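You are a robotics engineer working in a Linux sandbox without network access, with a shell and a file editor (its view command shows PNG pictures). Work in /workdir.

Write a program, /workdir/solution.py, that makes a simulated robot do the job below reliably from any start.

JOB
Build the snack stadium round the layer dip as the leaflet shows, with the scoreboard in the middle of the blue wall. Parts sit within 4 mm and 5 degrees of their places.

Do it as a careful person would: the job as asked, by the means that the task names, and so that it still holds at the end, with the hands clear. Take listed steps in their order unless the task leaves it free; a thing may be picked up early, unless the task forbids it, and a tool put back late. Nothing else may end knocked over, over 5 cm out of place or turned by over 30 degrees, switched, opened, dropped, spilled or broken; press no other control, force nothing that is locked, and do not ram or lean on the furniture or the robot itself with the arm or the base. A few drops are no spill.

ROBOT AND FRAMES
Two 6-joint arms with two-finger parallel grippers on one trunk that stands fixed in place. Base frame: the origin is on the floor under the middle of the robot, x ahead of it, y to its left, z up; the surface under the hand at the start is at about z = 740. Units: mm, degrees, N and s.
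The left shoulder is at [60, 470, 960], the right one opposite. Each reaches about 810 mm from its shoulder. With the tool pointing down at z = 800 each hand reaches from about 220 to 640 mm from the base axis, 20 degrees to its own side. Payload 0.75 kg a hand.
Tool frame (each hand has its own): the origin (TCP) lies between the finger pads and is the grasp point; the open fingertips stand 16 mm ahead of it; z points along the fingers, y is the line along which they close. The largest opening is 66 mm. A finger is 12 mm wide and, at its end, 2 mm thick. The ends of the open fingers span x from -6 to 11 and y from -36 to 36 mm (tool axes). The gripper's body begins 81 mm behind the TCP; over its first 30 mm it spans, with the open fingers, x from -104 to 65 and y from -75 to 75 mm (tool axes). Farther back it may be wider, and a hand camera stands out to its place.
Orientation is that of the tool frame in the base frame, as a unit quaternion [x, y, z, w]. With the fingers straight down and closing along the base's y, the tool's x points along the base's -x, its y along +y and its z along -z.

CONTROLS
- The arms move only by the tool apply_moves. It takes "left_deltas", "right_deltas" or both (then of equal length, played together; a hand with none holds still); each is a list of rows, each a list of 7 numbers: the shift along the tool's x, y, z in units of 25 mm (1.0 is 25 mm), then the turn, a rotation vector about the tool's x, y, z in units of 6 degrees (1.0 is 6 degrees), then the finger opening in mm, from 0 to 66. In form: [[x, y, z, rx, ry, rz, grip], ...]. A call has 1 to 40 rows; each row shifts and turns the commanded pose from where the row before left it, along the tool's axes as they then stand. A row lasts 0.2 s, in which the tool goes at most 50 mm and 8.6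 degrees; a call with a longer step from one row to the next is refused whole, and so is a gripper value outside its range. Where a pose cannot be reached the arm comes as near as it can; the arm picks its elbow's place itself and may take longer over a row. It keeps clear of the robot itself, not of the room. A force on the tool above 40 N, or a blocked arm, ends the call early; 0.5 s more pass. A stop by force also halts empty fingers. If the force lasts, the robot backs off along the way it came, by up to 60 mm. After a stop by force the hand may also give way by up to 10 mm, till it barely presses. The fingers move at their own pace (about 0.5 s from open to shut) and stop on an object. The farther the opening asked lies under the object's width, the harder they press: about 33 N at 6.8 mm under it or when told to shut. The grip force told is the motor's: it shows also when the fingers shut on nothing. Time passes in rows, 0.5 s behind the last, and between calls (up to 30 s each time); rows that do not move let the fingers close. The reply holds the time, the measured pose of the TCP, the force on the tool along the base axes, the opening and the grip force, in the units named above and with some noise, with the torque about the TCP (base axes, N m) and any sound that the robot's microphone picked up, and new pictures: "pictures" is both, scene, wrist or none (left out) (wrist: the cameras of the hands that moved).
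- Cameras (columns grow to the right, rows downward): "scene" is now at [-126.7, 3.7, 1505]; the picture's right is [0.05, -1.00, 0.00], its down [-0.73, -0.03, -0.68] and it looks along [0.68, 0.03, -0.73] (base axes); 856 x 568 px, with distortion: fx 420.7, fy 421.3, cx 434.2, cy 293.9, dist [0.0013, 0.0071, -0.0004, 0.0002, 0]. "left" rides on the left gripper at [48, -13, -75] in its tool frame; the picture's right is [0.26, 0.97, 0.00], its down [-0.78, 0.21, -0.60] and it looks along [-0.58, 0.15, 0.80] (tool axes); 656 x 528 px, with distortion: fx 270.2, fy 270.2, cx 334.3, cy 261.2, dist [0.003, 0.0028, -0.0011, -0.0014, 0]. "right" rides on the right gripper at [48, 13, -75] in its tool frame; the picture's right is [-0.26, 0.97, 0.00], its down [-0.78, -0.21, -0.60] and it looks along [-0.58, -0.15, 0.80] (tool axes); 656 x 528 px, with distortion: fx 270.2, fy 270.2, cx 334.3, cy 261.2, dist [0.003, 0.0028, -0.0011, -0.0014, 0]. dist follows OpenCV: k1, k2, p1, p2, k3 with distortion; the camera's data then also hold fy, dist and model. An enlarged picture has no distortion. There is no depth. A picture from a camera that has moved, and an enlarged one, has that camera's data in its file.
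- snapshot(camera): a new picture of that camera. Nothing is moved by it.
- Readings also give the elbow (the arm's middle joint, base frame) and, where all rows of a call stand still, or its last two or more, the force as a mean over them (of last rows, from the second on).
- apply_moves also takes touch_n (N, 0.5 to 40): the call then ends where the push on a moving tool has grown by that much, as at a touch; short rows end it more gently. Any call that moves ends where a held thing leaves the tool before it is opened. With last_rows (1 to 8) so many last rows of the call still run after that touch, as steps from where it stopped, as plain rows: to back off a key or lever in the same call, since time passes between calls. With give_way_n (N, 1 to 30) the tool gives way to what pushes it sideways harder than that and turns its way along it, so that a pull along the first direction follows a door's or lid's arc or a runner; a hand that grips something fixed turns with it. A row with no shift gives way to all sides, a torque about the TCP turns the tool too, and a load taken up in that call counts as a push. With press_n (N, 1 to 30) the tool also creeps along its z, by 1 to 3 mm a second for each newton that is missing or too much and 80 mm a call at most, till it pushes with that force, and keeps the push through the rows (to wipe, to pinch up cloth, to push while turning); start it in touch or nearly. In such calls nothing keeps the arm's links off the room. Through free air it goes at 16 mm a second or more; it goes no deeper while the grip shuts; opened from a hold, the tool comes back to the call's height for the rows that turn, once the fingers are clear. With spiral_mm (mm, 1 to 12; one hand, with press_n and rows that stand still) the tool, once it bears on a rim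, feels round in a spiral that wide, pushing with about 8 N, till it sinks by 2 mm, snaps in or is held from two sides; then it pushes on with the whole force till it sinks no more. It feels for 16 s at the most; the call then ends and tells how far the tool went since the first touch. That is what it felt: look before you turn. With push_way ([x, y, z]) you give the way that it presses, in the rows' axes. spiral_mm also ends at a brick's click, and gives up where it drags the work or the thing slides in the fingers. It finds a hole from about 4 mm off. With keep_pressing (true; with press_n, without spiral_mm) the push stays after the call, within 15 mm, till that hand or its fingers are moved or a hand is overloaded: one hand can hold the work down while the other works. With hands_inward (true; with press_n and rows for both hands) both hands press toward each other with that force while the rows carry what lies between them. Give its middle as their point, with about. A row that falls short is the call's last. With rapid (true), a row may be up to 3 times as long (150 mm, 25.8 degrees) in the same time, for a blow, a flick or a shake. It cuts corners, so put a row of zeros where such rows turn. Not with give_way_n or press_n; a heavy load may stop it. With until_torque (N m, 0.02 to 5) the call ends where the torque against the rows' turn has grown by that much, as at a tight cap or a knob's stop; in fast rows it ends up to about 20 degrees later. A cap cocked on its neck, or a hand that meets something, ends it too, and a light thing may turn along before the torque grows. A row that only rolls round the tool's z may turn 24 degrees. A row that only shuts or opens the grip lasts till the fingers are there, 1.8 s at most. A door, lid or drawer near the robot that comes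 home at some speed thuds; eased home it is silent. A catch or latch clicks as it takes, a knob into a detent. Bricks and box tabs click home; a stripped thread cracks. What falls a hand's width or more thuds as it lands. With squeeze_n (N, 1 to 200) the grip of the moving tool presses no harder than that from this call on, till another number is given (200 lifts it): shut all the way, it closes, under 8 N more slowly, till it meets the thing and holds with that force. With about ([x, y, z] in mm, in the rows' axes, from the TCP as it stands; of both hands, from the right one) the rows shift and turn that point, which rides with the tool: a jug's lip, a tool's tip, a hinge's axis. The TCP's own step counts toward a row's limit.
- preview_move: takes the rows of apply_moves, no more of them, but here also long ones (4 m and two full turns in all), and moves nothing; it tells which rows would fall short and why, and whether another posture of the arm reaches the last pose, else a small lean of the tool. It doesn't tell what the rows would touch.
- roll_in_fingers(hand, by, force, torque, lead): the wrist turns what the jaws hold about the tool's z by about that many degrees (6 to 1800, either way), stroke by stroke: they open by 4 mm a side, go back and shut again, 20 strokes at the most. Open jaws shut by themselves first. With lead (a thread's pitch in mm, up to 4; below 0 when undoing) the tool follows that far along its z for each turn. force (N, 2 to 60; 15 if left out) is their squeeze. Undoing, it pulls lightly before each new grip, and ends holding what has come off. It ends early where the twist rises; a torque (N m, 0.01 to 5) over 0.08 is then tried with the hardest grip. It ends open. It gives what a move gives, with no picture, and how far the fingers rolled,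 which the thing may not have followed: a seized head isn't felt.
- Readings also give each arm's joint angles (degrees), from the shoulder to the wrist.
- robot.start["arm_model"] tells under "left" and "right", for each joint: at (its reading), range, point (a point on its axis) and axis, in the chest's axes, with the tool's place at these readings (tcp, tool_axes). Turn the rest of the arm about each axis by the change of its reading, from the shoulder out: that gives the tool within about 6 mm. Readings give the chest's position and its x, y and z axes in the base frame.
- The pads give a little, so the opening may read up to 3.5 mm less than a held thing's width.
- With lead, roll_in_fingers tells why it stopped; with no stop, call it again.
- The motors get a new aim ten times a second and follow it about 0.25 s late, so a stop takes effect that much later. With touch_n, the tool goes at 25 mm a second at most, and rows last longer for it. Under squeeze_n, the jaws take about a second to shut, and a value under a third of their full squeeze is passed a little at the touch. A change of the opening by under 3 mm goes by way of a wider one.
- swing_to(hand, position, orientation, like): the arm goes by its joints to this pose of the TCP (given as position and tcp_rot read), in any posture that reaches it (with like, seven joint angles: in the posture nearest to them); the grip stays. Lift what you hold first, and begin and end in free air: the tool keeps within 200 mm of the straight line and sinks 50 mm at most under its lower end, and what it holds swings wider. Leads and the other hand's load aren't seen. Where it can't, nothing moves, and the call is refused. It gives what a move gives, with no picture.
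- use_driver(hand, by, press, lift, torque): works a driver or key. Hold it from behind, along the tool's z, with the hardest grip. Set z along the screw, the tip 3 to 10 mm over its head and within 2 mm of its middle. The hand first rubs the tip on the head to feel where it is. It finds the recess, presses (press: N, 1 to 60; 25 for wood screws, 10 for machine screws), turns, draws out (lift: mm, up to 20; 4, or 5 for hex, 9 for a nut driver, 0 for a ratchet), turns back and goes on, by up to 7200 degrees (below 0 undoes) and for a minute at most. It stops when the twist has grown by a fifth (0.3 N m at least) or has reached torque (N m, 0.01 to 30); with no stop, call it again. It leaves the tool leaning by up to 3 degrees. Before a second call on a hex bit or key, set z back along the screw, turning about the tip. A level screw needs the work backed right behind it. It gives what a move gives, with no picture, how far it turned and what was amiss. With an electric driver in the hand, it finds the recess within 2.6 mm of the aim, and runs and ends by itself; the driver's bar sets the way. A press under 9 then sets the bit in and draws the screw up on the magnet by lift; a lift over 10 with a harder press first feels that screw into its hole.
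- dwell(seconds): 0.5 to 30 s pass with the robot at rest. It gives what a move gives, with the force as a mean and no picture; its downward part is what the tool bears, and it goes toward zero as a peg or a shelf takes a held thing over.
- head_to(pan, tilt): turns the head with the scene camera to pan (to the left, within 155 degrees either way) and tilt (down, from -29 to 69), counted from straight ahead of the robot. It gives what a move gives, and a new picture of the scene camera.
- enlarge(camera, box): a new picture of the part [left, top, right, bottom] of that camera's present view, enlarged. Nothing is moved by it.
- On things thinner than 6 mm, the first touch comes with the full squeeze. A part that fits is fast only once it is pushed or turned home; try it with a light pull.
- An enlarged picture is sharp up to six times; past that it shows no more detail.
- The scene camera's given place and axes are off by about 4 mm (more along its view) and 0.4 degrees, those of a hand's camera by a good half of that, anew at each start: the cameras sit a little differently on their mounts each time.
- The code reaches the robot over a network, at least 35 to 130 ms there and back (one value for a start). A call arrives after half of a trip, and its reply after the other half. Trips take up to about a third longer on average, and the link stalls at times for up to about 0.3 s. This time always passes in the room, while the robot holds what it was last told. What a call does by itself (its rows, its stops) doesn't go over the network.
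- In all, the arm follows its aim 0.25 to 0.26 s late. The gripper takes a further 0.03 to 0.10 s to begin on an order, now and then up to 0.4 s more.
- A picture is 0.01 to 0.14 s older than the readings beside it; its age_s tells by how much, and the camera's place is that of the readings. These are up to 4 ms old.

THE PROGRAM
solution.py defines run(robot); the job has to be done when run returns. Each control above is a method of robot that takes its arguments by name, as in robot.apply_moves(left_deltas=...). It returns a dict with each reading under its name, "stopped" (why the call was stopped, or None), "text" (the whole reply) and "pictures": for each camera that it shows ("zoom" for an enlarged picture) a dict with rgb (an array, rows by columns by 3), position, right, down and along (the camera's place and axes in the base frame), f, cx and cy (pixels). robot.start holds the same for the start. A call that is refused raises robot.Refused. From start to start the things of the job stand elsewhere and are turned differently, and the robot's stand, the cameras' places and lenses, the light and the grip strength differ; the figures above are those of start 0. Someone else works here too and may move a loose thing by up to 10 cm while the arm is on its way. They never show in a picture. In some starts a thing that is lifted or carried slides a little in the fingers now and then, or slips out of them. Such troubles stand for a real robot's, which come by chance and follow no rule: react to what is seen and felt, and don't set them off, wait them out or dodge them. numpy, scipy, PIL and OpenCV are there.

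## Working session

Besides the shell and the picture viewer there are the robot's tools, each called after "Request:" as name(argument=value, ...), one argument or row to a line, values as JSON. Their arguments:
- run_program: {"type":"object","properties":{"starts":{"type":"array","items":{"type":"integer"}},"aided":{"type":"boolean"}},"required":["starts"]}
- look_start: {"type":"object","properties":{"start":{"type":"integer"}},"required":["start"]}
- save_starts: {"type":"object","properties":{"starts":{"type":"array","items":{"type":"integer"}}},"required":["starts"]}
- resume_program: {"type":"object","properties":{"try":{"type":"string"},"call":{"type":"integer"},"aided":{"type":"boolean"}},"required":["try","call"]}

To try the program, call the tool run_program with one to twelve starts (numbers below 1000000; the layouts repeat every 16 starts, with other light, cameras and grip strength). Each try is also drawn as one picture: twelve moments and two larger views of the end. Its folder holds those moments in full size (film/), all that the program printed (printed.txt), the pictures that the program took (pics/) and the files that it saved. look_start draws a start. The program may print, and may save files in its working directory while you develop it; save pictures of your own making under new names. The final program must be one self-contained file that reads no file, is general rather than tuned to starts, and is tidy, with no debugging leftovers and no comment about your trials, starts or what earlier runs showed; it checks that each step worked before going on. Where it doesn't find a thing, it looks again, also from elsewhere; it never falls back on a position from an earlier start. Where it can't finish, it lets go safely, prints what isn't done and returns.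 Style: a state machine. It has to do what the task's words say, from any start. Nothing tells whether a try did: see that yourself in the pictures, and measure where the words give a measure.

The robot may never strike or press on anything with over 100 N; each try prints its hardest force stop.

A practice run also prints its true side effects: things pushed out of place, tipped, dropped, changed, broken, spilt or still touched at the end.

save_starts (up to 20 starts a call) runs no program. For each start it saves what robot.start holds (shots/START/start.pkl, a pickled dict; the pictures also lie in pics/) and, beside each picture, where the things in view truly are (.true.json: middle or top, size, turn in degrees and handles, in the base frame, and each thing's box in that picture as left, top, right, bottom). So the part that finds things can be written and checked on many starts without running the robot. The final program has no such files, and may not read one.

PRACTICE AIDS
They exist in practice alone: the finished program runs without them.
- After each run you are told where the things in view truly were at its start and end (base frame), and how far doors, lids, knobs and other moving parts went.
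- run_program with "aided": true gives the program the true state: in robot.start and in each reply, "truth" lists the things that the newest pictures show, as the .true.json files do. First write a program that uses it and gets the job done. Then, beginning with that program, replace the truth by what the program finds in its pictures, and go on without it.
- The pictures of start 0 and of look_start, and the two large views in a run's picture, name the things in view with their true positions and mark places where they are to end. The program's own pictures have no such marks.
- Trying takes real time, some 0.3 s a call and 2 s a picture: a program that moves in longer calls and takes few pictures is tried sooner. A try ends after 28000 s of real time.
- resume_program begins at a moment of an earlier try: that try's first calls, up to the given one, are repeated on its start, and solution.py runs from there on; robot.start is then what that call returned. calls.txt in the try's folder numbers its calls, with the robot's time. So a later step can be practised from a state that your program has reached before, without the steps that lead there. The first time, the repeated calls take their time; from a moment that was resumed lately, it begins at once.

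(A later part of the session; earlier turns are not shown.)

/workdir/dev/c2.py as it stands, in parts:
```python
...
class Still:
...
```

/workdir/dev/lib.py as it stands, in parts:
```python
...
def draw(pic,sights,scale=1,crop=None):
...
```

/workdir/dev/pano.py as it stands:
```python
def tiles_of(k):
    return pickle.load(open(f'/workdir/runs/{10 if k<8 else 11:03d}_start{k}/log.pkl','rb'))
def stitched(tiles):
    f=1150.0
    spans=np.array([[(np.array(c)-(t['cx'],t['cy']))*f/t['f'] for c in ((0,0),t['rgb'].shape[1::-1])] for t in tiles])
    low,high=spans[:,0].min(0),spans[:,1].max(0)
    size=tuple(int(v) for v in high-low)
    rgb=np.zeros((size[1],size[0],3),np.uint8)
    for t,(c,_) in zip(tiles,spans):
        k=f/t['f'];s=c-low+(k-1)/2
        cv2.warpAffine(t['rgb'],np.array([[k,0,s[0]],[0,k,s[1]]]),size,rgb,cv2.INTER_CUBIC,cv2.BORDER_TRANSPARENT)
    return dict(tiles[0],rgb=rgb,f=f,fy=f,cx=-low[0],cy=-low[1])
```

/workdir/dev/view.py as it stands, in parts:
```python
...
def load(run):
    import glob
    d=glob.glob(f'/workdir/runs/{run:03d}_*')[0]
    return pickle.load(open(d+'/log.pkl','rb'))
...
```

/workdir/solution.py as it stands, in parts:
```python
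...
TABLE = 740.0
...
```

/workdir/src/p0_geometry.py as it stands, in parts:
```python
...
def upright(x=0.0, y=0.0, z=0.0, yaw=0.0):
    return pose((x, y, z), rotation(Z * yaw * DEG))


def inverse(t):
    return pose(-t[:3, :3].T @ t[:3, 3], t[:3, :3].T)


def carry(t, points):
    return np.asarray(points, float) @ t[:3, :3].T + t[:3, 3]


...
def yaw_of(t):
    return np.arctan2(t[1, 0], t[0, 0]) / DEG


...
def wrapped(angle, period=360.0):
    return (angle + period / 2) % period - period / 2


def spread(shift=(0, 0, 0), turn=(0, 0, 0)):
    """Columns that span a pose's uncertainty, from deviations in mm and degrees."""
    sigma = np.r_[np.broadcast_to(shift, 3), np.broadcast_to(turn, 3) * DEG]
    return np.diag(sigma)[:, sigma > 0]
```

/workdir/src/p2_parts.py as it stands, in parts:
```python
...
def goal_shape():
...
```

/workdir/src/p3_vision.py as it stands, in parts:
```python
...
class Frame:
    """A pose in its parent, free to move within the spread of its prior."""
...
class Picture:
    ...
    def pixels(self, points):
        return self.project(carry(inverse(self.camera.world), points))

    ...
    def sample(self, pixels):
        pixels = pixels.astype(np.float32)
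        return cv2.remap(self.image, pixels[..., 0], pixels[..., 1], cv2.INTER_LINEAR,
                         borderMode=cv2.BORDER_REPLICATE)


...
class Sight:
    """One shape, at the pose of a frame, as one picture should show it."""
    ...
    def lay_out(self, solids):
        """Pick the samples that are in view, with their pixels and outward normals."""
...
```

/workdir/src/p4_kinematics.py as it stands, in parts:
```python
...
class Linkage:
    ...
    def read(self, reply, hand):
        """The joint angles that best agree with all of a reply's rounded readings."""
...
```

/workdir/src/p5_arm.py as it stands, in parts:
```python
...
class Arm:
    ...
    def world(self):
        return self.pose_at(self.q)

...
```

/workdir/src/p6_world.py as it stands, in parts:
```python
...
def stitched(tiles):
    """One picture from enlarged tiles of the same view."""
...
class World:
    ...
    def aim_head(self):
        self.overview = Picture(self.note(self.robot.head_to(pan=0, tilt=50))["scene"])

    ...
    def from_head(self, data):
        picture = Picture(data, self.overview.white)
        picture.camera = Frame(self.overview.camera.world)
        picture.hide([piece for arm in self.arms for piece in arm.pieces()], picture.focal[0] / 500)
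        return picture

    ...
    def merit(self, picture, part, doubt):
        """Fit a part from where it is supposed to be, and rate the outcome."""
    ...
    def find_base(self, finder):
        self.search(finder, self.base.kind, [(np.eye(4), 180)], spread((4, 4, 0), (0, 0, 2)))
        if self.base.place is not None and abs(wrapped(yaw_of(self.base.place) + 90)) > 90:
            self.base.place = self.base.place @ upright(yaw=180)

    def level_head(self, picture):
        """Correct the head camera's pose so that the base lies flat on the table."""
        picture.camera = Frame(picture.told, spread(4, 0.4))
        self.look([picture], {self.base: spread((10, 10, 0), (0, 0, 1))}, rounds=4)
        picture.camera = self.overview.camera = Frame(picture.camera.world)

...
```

View /workdir/v/pano0.jpg

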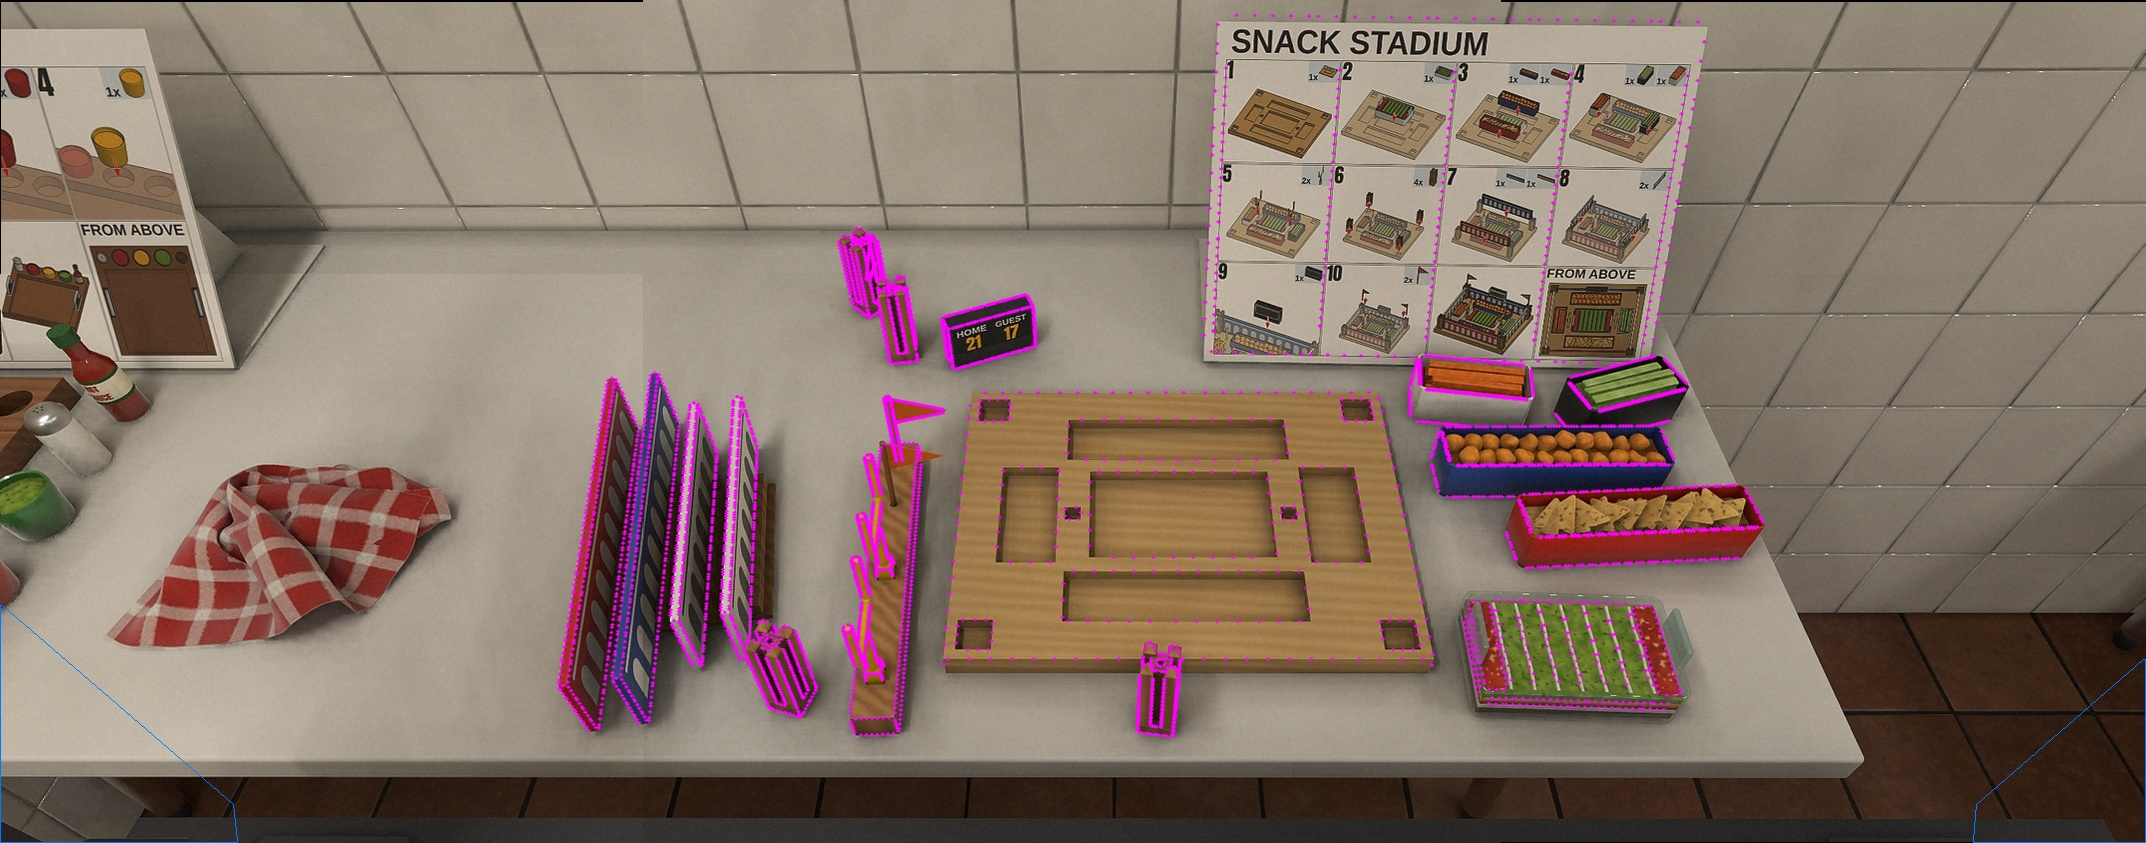

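```bash
cd /workdir/dev; export OMP_NUM_THREADS=1; sed -i 's/spread((4, 4, 0), (0, 0, 2)))/spread((4, 4, 3), (0.4, 0.4, 3)))/' ../src/p6_world.py
python3 - <<'E'
import re
s=open('../src/p6_world.py').read()
s=s.replace('''        picture.camera = Frame(picture.told, spread(4, 0.4))
''','''        picture.camera = Frame(picture.told, spread(4, 0.4))
        self.base.place = upright(*self.base.place[:2, 3], TABLE, yaw_of(self.base.place))
''')
open('../src/p6_world.py','w').write(s)
E
(python3 c2.py 0 1 2 3 4 5 6 7 > o1 2>&1 &  python3 c2.py 8 9 10 11 12 13 14 15 > o2 2>&1; wait); cat o1 o2
```

```text
0 40 base:0.99/0 leaflet:0.85 holder:0.73 dipdish:0.88/0 redtray:0.83/2 bluetra:0.69/2 blacktr:0.70/2 whitetr:0.81/1 cornerp:0.95/1 cornerp:0.92/1 cornerp:0.90/1 cornerp:0.88/1 goalpos:0.84/4 goalpos:0.84/99 pennant:0.76/50 pennant:0.75/253 whitewa:0.83/3 whitewa:0.82/1 bluewal:0.83/1 redwall:0.89/1 scorebo:0.94
1 42 base:0.99/0 leaflet:0.86 holder:0.88 dipdish:0.90/0 redtray:0.81/1 bluetra:0.72/2 blacktr:0.75/2 whitetr:0.76/1 cornerp:0.92/1 cornerp:0.92/1 cornerp:0.88/2 cornerp:0.83/2 goalpos:0.90/4 goalpos:0.90/100 pennant:0.72/169 pennant:0.77/170 whitewa:0.82/2 whitewa:0.81/1 bluewal:0.98/1 redwall:0.99/1 scorebo:0.82
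2 41 base:1.00/0 leaflet:0.82 holder:0.81 dipdish:0.92/1 redtray:0.81/3 bluetra:0.71/3 blacktr:0.71/3 whitetr:0.80/2 cornerp:0.94/0 cornerp:0.91/0 cornerp:0.87/1 cornerp:0.82/2 goalpos:0.87/3 goalpos:0.86/98 pennant:0.86/1 pennant:0.75/49 whitewa:0.97/1 whitewa:0.82/0 blue wall:LOST redwall:0.72/1 scorebo:0.95
3 38 base:0.99/0 leaflet:0.81 holder:0.84 dipdish:0.87/2 redtray:0.80/2 bluetra:0.73/2 blacktr:0.72/2 whitetr:0.79/2 cornerp:0.97/2 cornerp:0.94/4 cornerp:0.91/2 cornerp:0.85/3 goalpos:0.85/101 goalpos:0.85/6 pennant:0.85/1 pennant:0.79/26 whitewa:0.98/3 whitewa:0.82/3 bluewal:0.98/3 redwall:0.98/4 scorebo:0.92
4 39 base:0.99/0 leaflet:0.79 holder:0.65 dipdish:0.91/4 redtray:0.83/5 bluetra:0.68/6 blacktr:0.75/6 whitetr:0.76/4 cornerp:0.97/4 cornerp:0.95/2 cornerp:0.95/1 cornerp:0.94/2 goalpos:0.85/96 goalpos:0.82/1 pennant:0.80/4 pennant:0.76/48 whitewa:0.87/2 whitewa:0.66/175 bluewal:0.80/3 redwall:0.89/2 scorebo:0.85
5 39 base:0.99/0 leaflet:0.83 holder:0.74 dipdish:0.88/1 redtray:0.84/2 bluetra:0.69/2 blacktr:0.69/2 whitetr:0.80/2 cornerp:0.89/0 cornerp:0.85/1 cornerp:0.81/1 cornerp:0.65/1 goalpos:0.85/3 goalpos:0.84/98 pennant:0.70/309 pennant:0.59/103 whitewa:0.87/2 whitewa:0.80/1 bluewal:0.97/1 redwall:0.98/1 scorebo:0.91
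6 36 base:0.99/0 leaflet:0.84 holder:0.88 dipdish:0.89/2 redtray:0.82/4 bluetra:0.70/4 blacktr:0.76/4 whitetr:0.72/2 cornerp:0.93/1 cornerp:0.87/2 cornerp:0.91/2 cornerp:0.87/3 goalpos:0.89/97 goalpos:0.89/2 pennant:0.75/48 pennant:0.68/354 whitewa:0.87/2 whitewa:0.74/2 blue wall:LOST redwall:0.71/3 scorebo:0.86
7 44 base:1.00/0 leaflet:0.83 holder:0.69 dipdish:0.92/0 redtray:0.86/1 bluetra:0.69/2 blacktr:0.78/1 whitetr:0.68/1 cornerp:0.94/1 cornerp:0.93/1 cornerp:0.92/1 cornerp:0.75/1 goalpos:0.88/4 goalpos:0.86/99 pennant:0.75/288 pennant:0.72/351 whitewa:0.79/2 white wall:LOST bluewal:0.98/2 redwall:0.98/1 scorebo:0.94
8 40 base:0.99/0 leaflet:0.83 holder:0.89 dipdish:0.92/1 redtray:0.83/2 bluetra:0.71/2 blacktr:0.73/2 whitetr:0.72/1 cornerp:0.96/1 cornerp:0.91/1 cornerp:0.90/1 cornerp:0.88/1 goalpos:0.91/99 goal post:LOST pennant:0.85/1 pennant:0.78/49 whitewa:0.83/1 whitewa:0.82/1 bluewal:0.84/1 redwall:0.98/1 scorebo:0.96
9 39 base:0.99/0 leaflet:0.84 holder:0.80 dipdish:0.83/1 redtray:0.81/2 bluetra:0.67/2 blacktr:0.71/2 whitetr:0.79/2 cornerp:0.96/1 cornerp:0.95/1 cornerp:0.87/2 cornerp:0.85/3 goalpos:0.84/4 goalpos:0.83/100 pennant:0.75/50 pennant:0.73/323 whitewa:0.81/1 whitewa:0.80/2 bluewal:0.97/2 redwall:0.98/2 scorebo:0.95
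10 38 base:0.99/0 leaflet:0.83 holder:0.82 dipdish:0.90/2 redtray:0.84/1 bluetra:0.73/1 blacktr:0.80/2 whitetr:0.75/2 cornerp:0.97/3 cornerp:0.91/2 cornerp:0.89/2 cornerp:0.86/2 goalpos:0.86/100 goalpos:0.85/5 pennant:0.88/0 pennant:0.70/246 whitewa:0.91/1 whitewa:0.83/3 blue wall:LOST redwall:0.80/3 scorebo:0.91
11 43 base:1.00/0 leaflet:0.82 holder:0.73 dipdish:0.86/0 redtray:0.85/1 bluetra:0.72/2 blacktr:0.76/3 whitetr:0.75/1 cornerp:0.88/1 cornerp:0.83/1 cornerp:0.77/1 cornerp:0.76/1 goalpos:0.86/99 goalpos:0.85/4 pennant:0.86/1 pennant:0.76/90 whitewa:0.98/1 white wall:LOST bluewal:0.98/2 redwall:0.98/0 scorebo:0.87
12 42 base:1.00/0 leaflet:0.81 holder:0.74 dipdish:0.90/3 redtray:0.83/4 bluetra:0.67/3 blacktr:0.77/4 whitetr:0.80/3 cornerp:0.96/3 cornerp:0.95/1 cornerp:0.91/2 cornerp:0.80/2 goalpos:0.90/97 goalpos:0.87/1 pennant:0.90/3 pennant:0.72/48 whitewa:0.79/2 white wall:LOST bluewal:0.97/2 redwall:0.98/3 scorebo:0.95
13 40 base:0.99/0 leaflet:0.83 holder:0.72 dipdish:0.87/1 redtray:0.80/1 bluetra:0.74/1 blacktr:0.72/2 whitetr:0.74/2 cornerp:0.97/2 cornerp:0.95/3 cornerp:0.92/4 cornerp:0.90/3 goalpos:0.85/6 goalpos:0.85/101 pennant:0.86/1 pennant:0.74/334 whitewa:0.94/2 whitewa:0.82/3 bluewal:0.66/58 redwall:0.95/4 scorebo:0.94
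14 34 base:1.00/0 leaflet:0.80 holder:0.85 dipdish:0.87/0 redtray:0.83/2 bluetra:0.67/2 blacktr:0.74/2 whitetr:0.70/2 cornerp:0.97/1 cornerp:0.94/1 cornerp:0.93/1 cornerp:0.88/0 goalpos:0.84/3 goalpos:0.83/98 pennant:0.91/2 pennant:0.79/49 whitewa:0.93/1 whitewa:0.82/1 blue wall:LOST red wall:LOST scorebo:0.84
15 42 base:0.99/0 leaflet:0.88 holder:0.80 dipdish:0.85/1 redtray:0.83/1 bluetra:0.66/2 blacktr:0.72/3 whitetr:0.70/1 cornerp:0.98/1 cornerp:0.92/1 cornerp:0.89/1 cornerp:0.85/1 goalpos:0.92/4 goalpos:0.89/100 pennant:0.84/1 pennant:0.70/283 whitewa:0.94/2 whitewa:0.82/2 bluewal:0.99/2 redwall:0.99/2 scorebo:0.81
```

```bash
cd /workdir/dev; python3 - <<'E'
import cv2,numpy as np
ims=[]
for k in (2,14,13,7,4,1):
    im=cv2.imread(f'../v/pano{k}.jpg');h,w=im.shape[:2]
    print(k,im.shape)
    c=im[250:800,330:1030]; cv2.putText(c,str(k),(10,30),0,1,(0,0,255),2); ims.append(c)
cv2.imwrite('../v/s.jpg',np.vstack([np.hstack(ims[:3]),np.hstack(ims[3:])]))
E
```

```text
2 (842, 2144, 3)
14 (843, 2152, 3)
13 (846, 2146, 3)
7 (843, 2150, 3)
4 (842, 2150, 3)
1 (847, 2149, 3)
```

View /workdir/v/s.jpg

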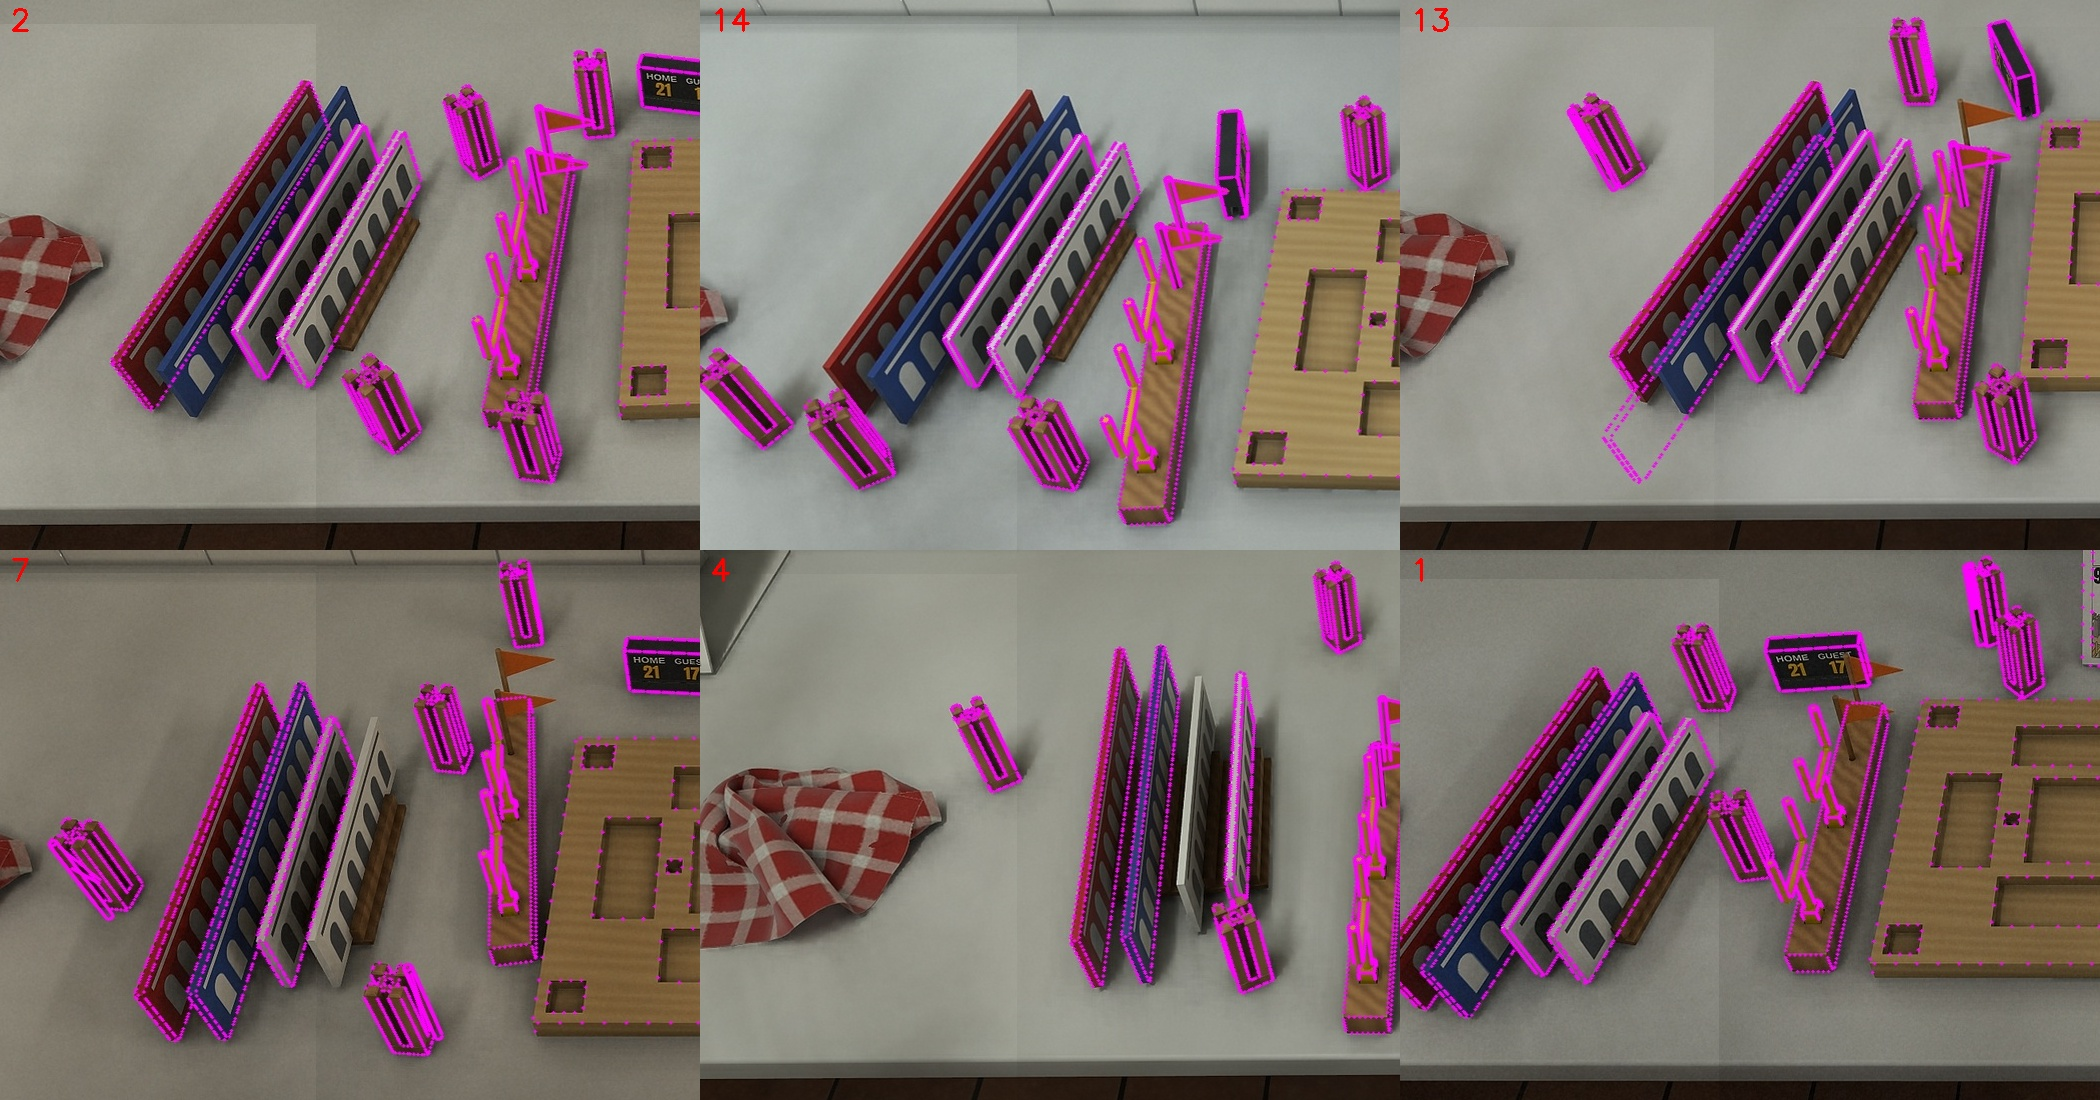

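```bash
cd /workdir/dev; export OMP_NUM_THREADS=1; cat > c3.py <<'E'
from c2 import *
for k in range(16):
    d=tiles_of(k);W=World(Still(d));W.aim_head();p=W.from_head(stitched(d['tiles']))
    for q,pl in zip(W.parts,pickle.load(open(f'places{k}.pkl','rb'))): q.place=pl
    W.level_head(p)
    H=W.parts[2].world;out=[]
    if abs(wrapped(yaw_of(H)))>90: H=H@upright(yaw=180)
    for q in W.known:
        if q.name in('goal post','pennant'):
            r=inverse(H)@q.world
            if abs(r[1,3])<8:
                s=f"{q.name[0]}({r[0,3]:.1f},{r[1,3]:.1f},{r[2,3]:.1f},{yaw_of(r):.0f})"
                if q.name=='pennant':
                    c=p.sample(p.pixels(carry(q.world,q.shape.badge[0]))+np.mgrid[-2:3,-2:3].T).mean((0,1));l=np.log(c+8);s+=f"[{l[0]-l[1]:.2f} {l[2]-l[1]:.2f} {c.max()/170:.2f}]"
                out.append(s)
    ws=[q for q in W.known if 'wall' in q.name];R=ws[0].world
    print(k,f'H{H[:2,3]}{yaw_of(H):.0f}',*out,*[str((inverse(R)@w.world)[:2,3].round(1)) for w in ws[1:]])
E
python3 c3.py
```

```text
0 H[419.55 176.17]2 g(-97.2,1.2,5.0,90) g(-1.8,1.1,4.9,90) p(115.3,-1.2,3.8,-92)[0.71 -0.89 0.82] [-2.1 34.4] [-1.9 70.5] [ -2.  106.6]
1 H[480.36 282.73]0 g(-96.5,2.0,4.9,90) g(-1.0,1.9,4.8,90) [ 0.3 36.1] [  0.1 -36.3] [  0.3 -71.9]
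2 H[465.62 199.96]-1 g(-96.8,1.4,5.0,90) g(-1.4,1.5,4.9,90) p(64.8,-0.7,3.9,-91)[0.69 -0.88 0.82] p(115.6,-0.9,3.7,-93)[0.72 -0.89 0.81] [ 0.2 36.5] [  0.4 -71.4]
3 H[498.4  232.19]3 g(-0.9,1.7,4.9,90) g(-96.3,1.7,4.8,90) p(65.4,-0.7,4.1,-92)[0.68 -0.91 0.82] p(62.3,-1.6,4.1,-163)[0.38 -0.49 0.48] [-0.  36.2] [  0.2 -35.9] [  0.1 -72. ]
4 H[421.87  84.29]-1 g(-1.7,1.1,4.9,90) g(-97.3,1.0,4.9,90) p(63.2,1.5,4.1,-88)[0.68 -0.91 0.81] p(115.3,-1.0,4.0,-91)[0.71 -0.89 0.80] [ -22.9 -174.8] [-1.  70.9] [ -0.4 107. ]
5 H[421.95 178.26]4 g(-97.1,0.9,5.0,90) g(-1.8,0.9,4.9,90) p(186.4,5.5,3.6,-164)[0.36 -0.48 0.31] [-2.2 33. ] [ -2.4 -39.1] [ -2.4 -74.9]
6 H[486.2 290.1]-2 g(-1.2,2.0,4.8,90) g(-96.8,2.2,4.9,90) p(114.7,-1.2,3.8,-91)[0.73 -0.94 0.86] [-1.8 37.7] [  0.9 -70.1]
7 H[484.06 221.89]8 g(-96.4,0.8,4.8,90) g(-1.2,0.8,5.0,90) [-0.  36.2] [-0.2 72.2]
8 H[460.93 207.57]-8 g(-1.4,2.1,4.8,90) p(64.8,-0.8,3.9,-92)[0.69 -0.93 0.82] p(115.2,-0.9,3.8,-92)[0.71 -0.94 0.82] [-0.1 35.9] [ 0.1 72.1] [ -0.5 107.7]
9 H[424.7  179.24]-2 g(-97.2,1.6,5.0,90) g(-1.5,1.6,4.9,90) p(115.8,-0.9,3.8,-93)[0.75 -1.02 0.80] [  0.  -35.9] [  0.1 -72. ] [  -0.1 -108.1]
10 H[471.48 188.77]-2 g(-1.1,1.7,4.9,90) g(-96.5,1.7,4.9,90) p(65.0,-0.8,4.1,-91)[0.68 -0.88 0.83] [-1.5 34. ] [ -1.8 -74.6]
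11 H[474.55 179.13]-0 g(-1.2,1.4,4.8,90) g(-96.7,1.5,4.8,90) p(64.9,-0.7,3.9,-91)[0.69 -0.91 0.79] [ -0.1 -36.3] [  0.1 -72. ]
12 H[492.88 175.79]-0 g(-1.0,1.0,4.9,90) g(-96.6,1.2,4.8,90) p(65.3,-0.7,4.0,-91)[0.69 -0.91 0.82] p(116.0,-1.2,4.0,-93)[0.71 -0.87 0.83] [ -0.3 -36.4] [ -0.1 -72.4]
13 H[473.56 182.49]0 g(-96.7,1.3,4.9,90) g(-1.2,1.4,4.8,90) p(64.9,-0.9,3.9,-91)[0.69 -0.89 0.80] [-0.8 34.4] [ 60.2 -37.9] [ -0.6 -73.1]
14 H[393.01 245.12]2 g(-97.1,1.7,4.9,90) g(-1.5,1.8,4.8,90) p(65.4,-0.6,3.7,-92)[0.67 -0.84 0.86] p(115.2,-1.0,3.7,-91)[0.69 -0.82 0.86] [ 0.7 37.4]
15 H[517.27 236.94]-2 g(-81.4,2.0,4.6,90) g(14.3,1.9,4.9,90) p(78.9,-1.4,4.5,-89)[0.70 -0.91 0.87] [ 0.5 37. ] [  0.8 -35.1] [  0.8 -71.1]
```

```bash
cd /workdir/dev; export OMP_NUM_THREADS=1; python3 - <<'E'
from c2 import *
for k in (0,2,8,12):
    T=json.load(open(glob.glob(f'/workdir/shots/{k}/pics/*scene*.true.json')[0]));T=T['things'] if isinstance(T,dict) else T
    d=tiles_of(k);W=World(Still(d));W.aim_head();p=W.from_head(stitched(d['tiles']))
    for q,pl in zip(W.parts,pickle.load(open(f'places{k}.pkl','rb'))): q.place=pl
    W.level_head(p)
    b=[t for t in T if t['name']=='stadium base'][0];fix=upright(*b['centre'][:2],740,b['yaw'])@inverse(W.base.world)
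    for t in T:
        if t['name'] in('goal post','orange pennant','red snack tray','blue snack tray'): print(t['name'],t['centre'],t['size'],t['yaw'])
    for q in W.known:
        if q.name in('goal post','pennant','red tray','blue tray'): 
            m=W.merit(p,q,spread((3,3,3),(.3,.3,3)));print('  ',q.name,carry(fix,q.middle),q.world[2,3].round(1),round(m,2))
E
```

```text
red snack tray [465.0, -425.0, 761.0] [190.0, 46.0, 42.0] -87.0
blue snack tray [537.0, -375.0, 761.0] [190.0, 46.0, 42.0] -90.0
goal post [320.0, 177.0, 808.0] [12.0, 62.0, 125.0] -88.0
orange pennant [487.0, 162.0, 792.0] [48.0, 5.0, 95.0] -87.0
   red tray [ 465.5  -425.01  761.6 ] 741.4 0.83
   blue tray [ 539.75 -376.82  758.87] 738.7 0.69
   goal post [325.7  179.61 802.66] 741.7 0.85
   goal post [421.91 183.79 802.33] 741.3 0.86
   pennant [535.84 164.49 792.16] 744.9 0.77
   pennant [725.94 246.04 791.23] 743.7 0.75
red snack tray [463.0, -395.0, 761.0] [190.0, 46.0, 42.0] -95.0
blue snack tray [552.0, -374.0, 761.0] [190.0, 46.0, 42.0] -92.0
goal post [365.0, 198.0, 808.0] [12.0, 62.0, 125.0] -91.0
orange pennant [530.0, 172.0, 792.0] [48.0, 5.0, 95.0] -91.0
   red tray [ 465.58 -396.55  759.56] 739.4 0.82
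   blue tray [ 555.53 -375.56  759.29] 739.1 0.72
   goal post [370.21 200.42 802.14] 741.1 0.88
   goal post [465.48 198.09 803.01] 742.0 0.88
   pennant [528.56 172.28 791.21] 744.0 0.9
   pennant [578.26 171.03 791.78] 744.5 0.75
red snack tray [460.0, -367.0, 761.0] [190.0, 46.0, 42.0] -98.0
blue snack tray [539.0, -386.0, 761.0] [190.0, 46.0, 42.0] -88.0
goal post [357.0, 227.0, 808.0] [12.0, 62.0, 125.0] -98.0
orange pennant [519.0, 182.0, 792.0] [48.0, 5.0, 95.0] -98.0
   red tray [ 460.68 -368.29  760.93] 740.7 0.83
   blue tray [ 540.93 -386.93  759.94] 739.7 0.72
   goal post [457.65 216.54 803.24] 742.2 0.92
   pennant [516.97 182.69 792.13] 744.9 0.86
   pennant [566.46 175.85 792.27] 744.9 0.78
red snack tray [466.0, -395.0, 761.0] [190.0, 46.0, 42.0] -85.0
blue snack tray [537.0, -375.0, 761.0] [190.0, 46.0, 42.0] -90.0
goal post [391.0, 181.0, 808.0] [12.0, 62.0, 125.0] -90.0
orange pennant [557.0, 158.0, 792.0] [48.0, 5.0, 95.0] -90.0
   red tray [ 468.38 -395.75  762.07] 741.9 0.84
   blue tray [ 541.96 -377.17  757.99] 737.8 0.72
   goal post [490.05 182.52 803.6 ] 742.6 0.91
   goal post [394.72 182.19 802.86] 741.9 0.87
   pennant [553.5  159.01 791.99] 744.8 0.91
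   pennant [603.59 159.03 791.82] 744.5 0.73
```

```bash
cd /workdir/dev; export OMP_NUM_THREADS=1; python3 - <<'E'
from c2 import *
ims=[]
for k in (8,12):
    T=json.load(open(glob.glob(f'/workdir/shots/{k}/pics/*scene*.true.json')[0]));T=T['things'] if isinstance(T,dict) else T
    d=tiles_of(k);W=World(Still(d));W.aim_head();p=W.from_head(stitched(d['tiles']))
    for q,pl in zip(W.parts,pickle.load(open(f'places{k}.pkl','rb'))): q.place=pl
    W.level_head(p)
    b=[t for t in T if t['name']=='stadium base'][0];fix=upright(*b['centre'][:2],740,b['yaw'])@inverse(W.base.world)
    t=[t for t in T if t['name']=='goal post'][0]
    G=inverse(fix)@upright(*t['centre'][:2],745,t['yaw'])
    s=Sight(p,goal_shape(),Frame(G),most=70);s.lay_out([])
    u,v=p.pixels(carry(G,(0,0,70)))
    ims.append(draw(p,[s],5,(int(u)-60,int(v)-90,int(u)+60,int(v)+90)))
    ims.append(draw(p,[],5,(int(u)-60,int(v)-90,int(u)+60,int(v)+90)))
cv2.imwrite('../v/s.jpg',np.hstack(ims)[...,::-1])
E
```

```text
(no output)
```

View /workdir/v/s.jpg

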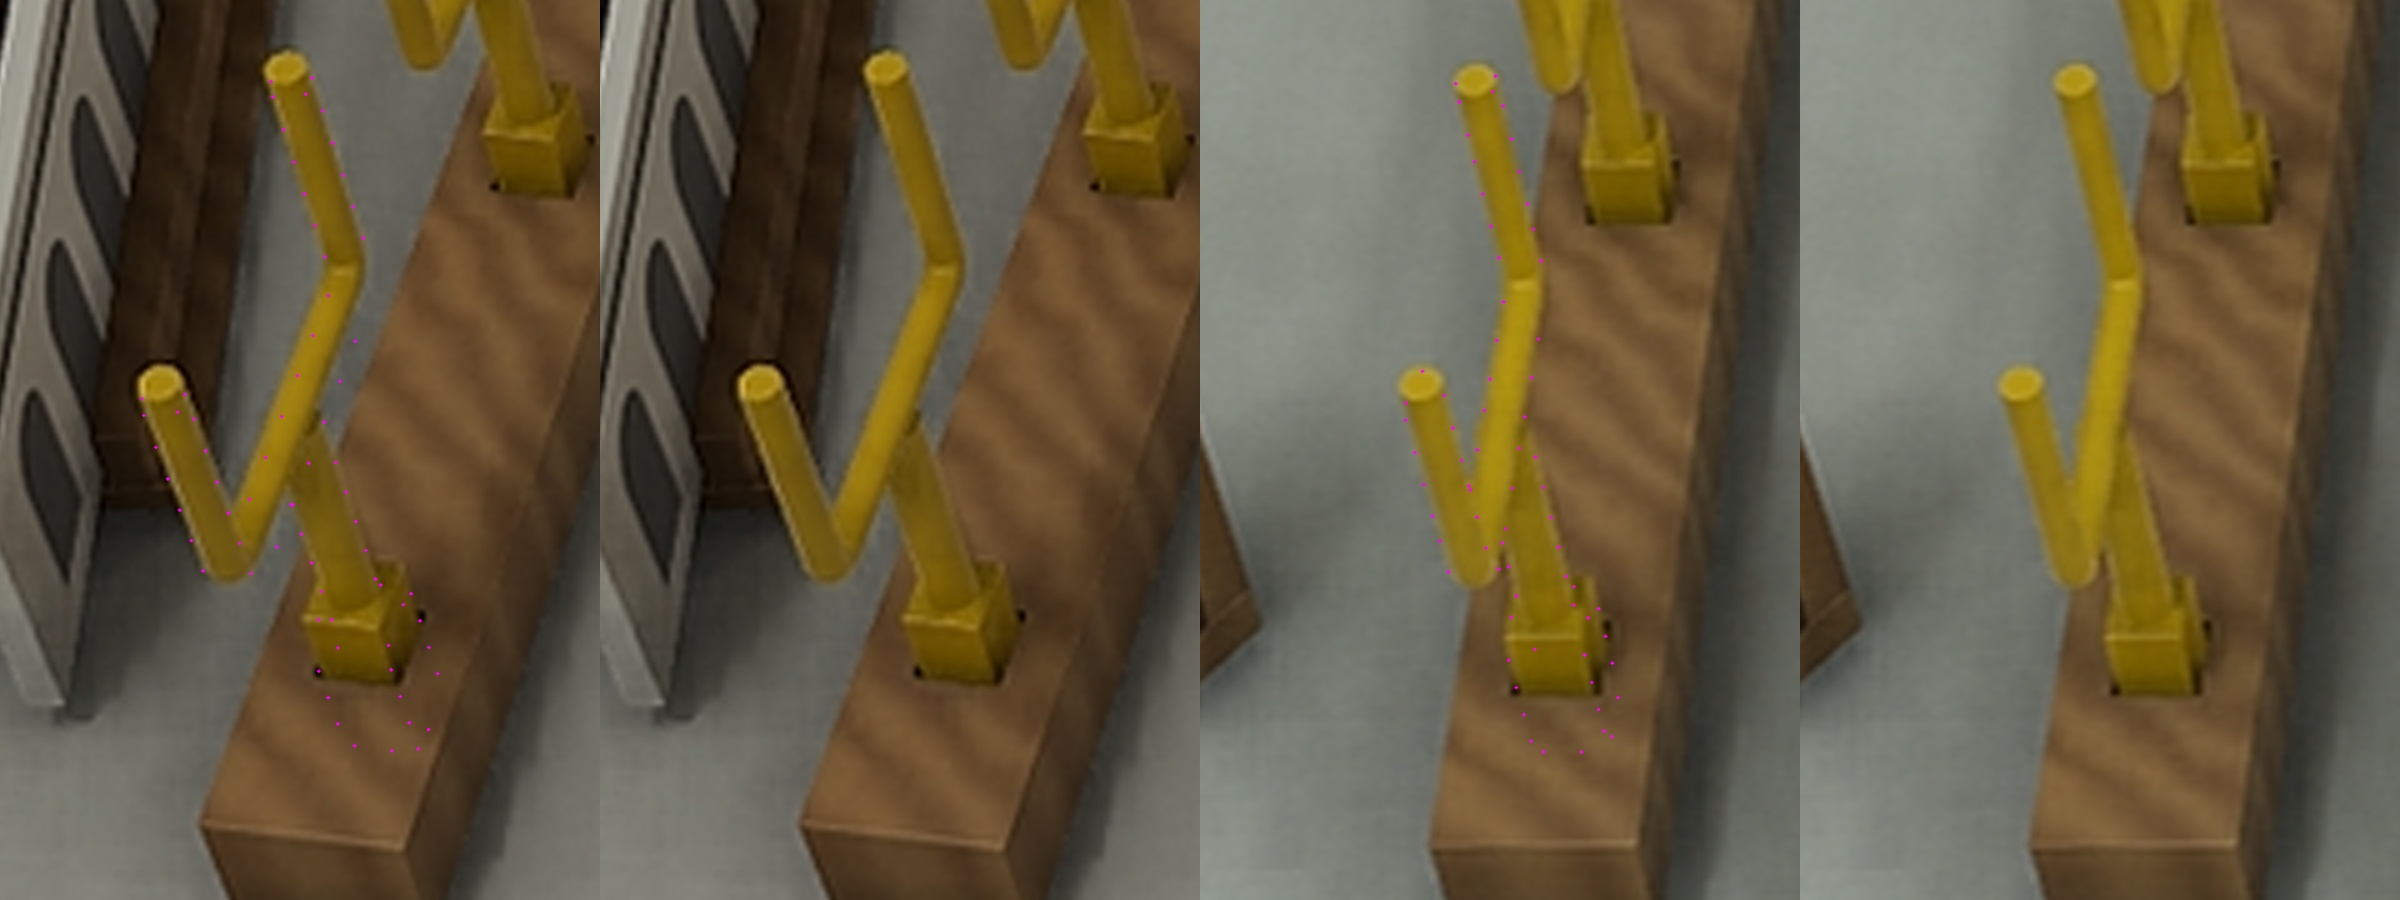

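```bash
cd /workdir/dev; export OMP_NUM_THREADS=1; python3 - <<'E'
from c2 import *
ims=[]
for k in range(16):
    d=tiles_of(k);W=World(Still(d));W.aim_head();p=W.from_head(stitched(d['tiles']))
    for q,pl in zip(W.parts,pickle.load(open(f'places{k}.pkl','rb'))): q.place=pl
    W.level_head(p);q=W.parts[-1]
    u,v=p.pixels(q.middle);im=draw(p,[],3,(int(u)-70,int(v)-55,int(u)+70,int(v)+55)).copy()
    cv2.putText(im,f'{k} {q.world[0,3]:.0f} {q.world[1,3]:.0f} {yaw_of(q.world):.0f}',(5,25),0,.8,(255,0,0),2);ims.append(im)
cv2.imwrite('../v/s.jpg',np.vstack([np.hstack(ims[i:i+4]) for i in range(0,16,4)])[...,::-1])
E
```

```text
(no output)
```

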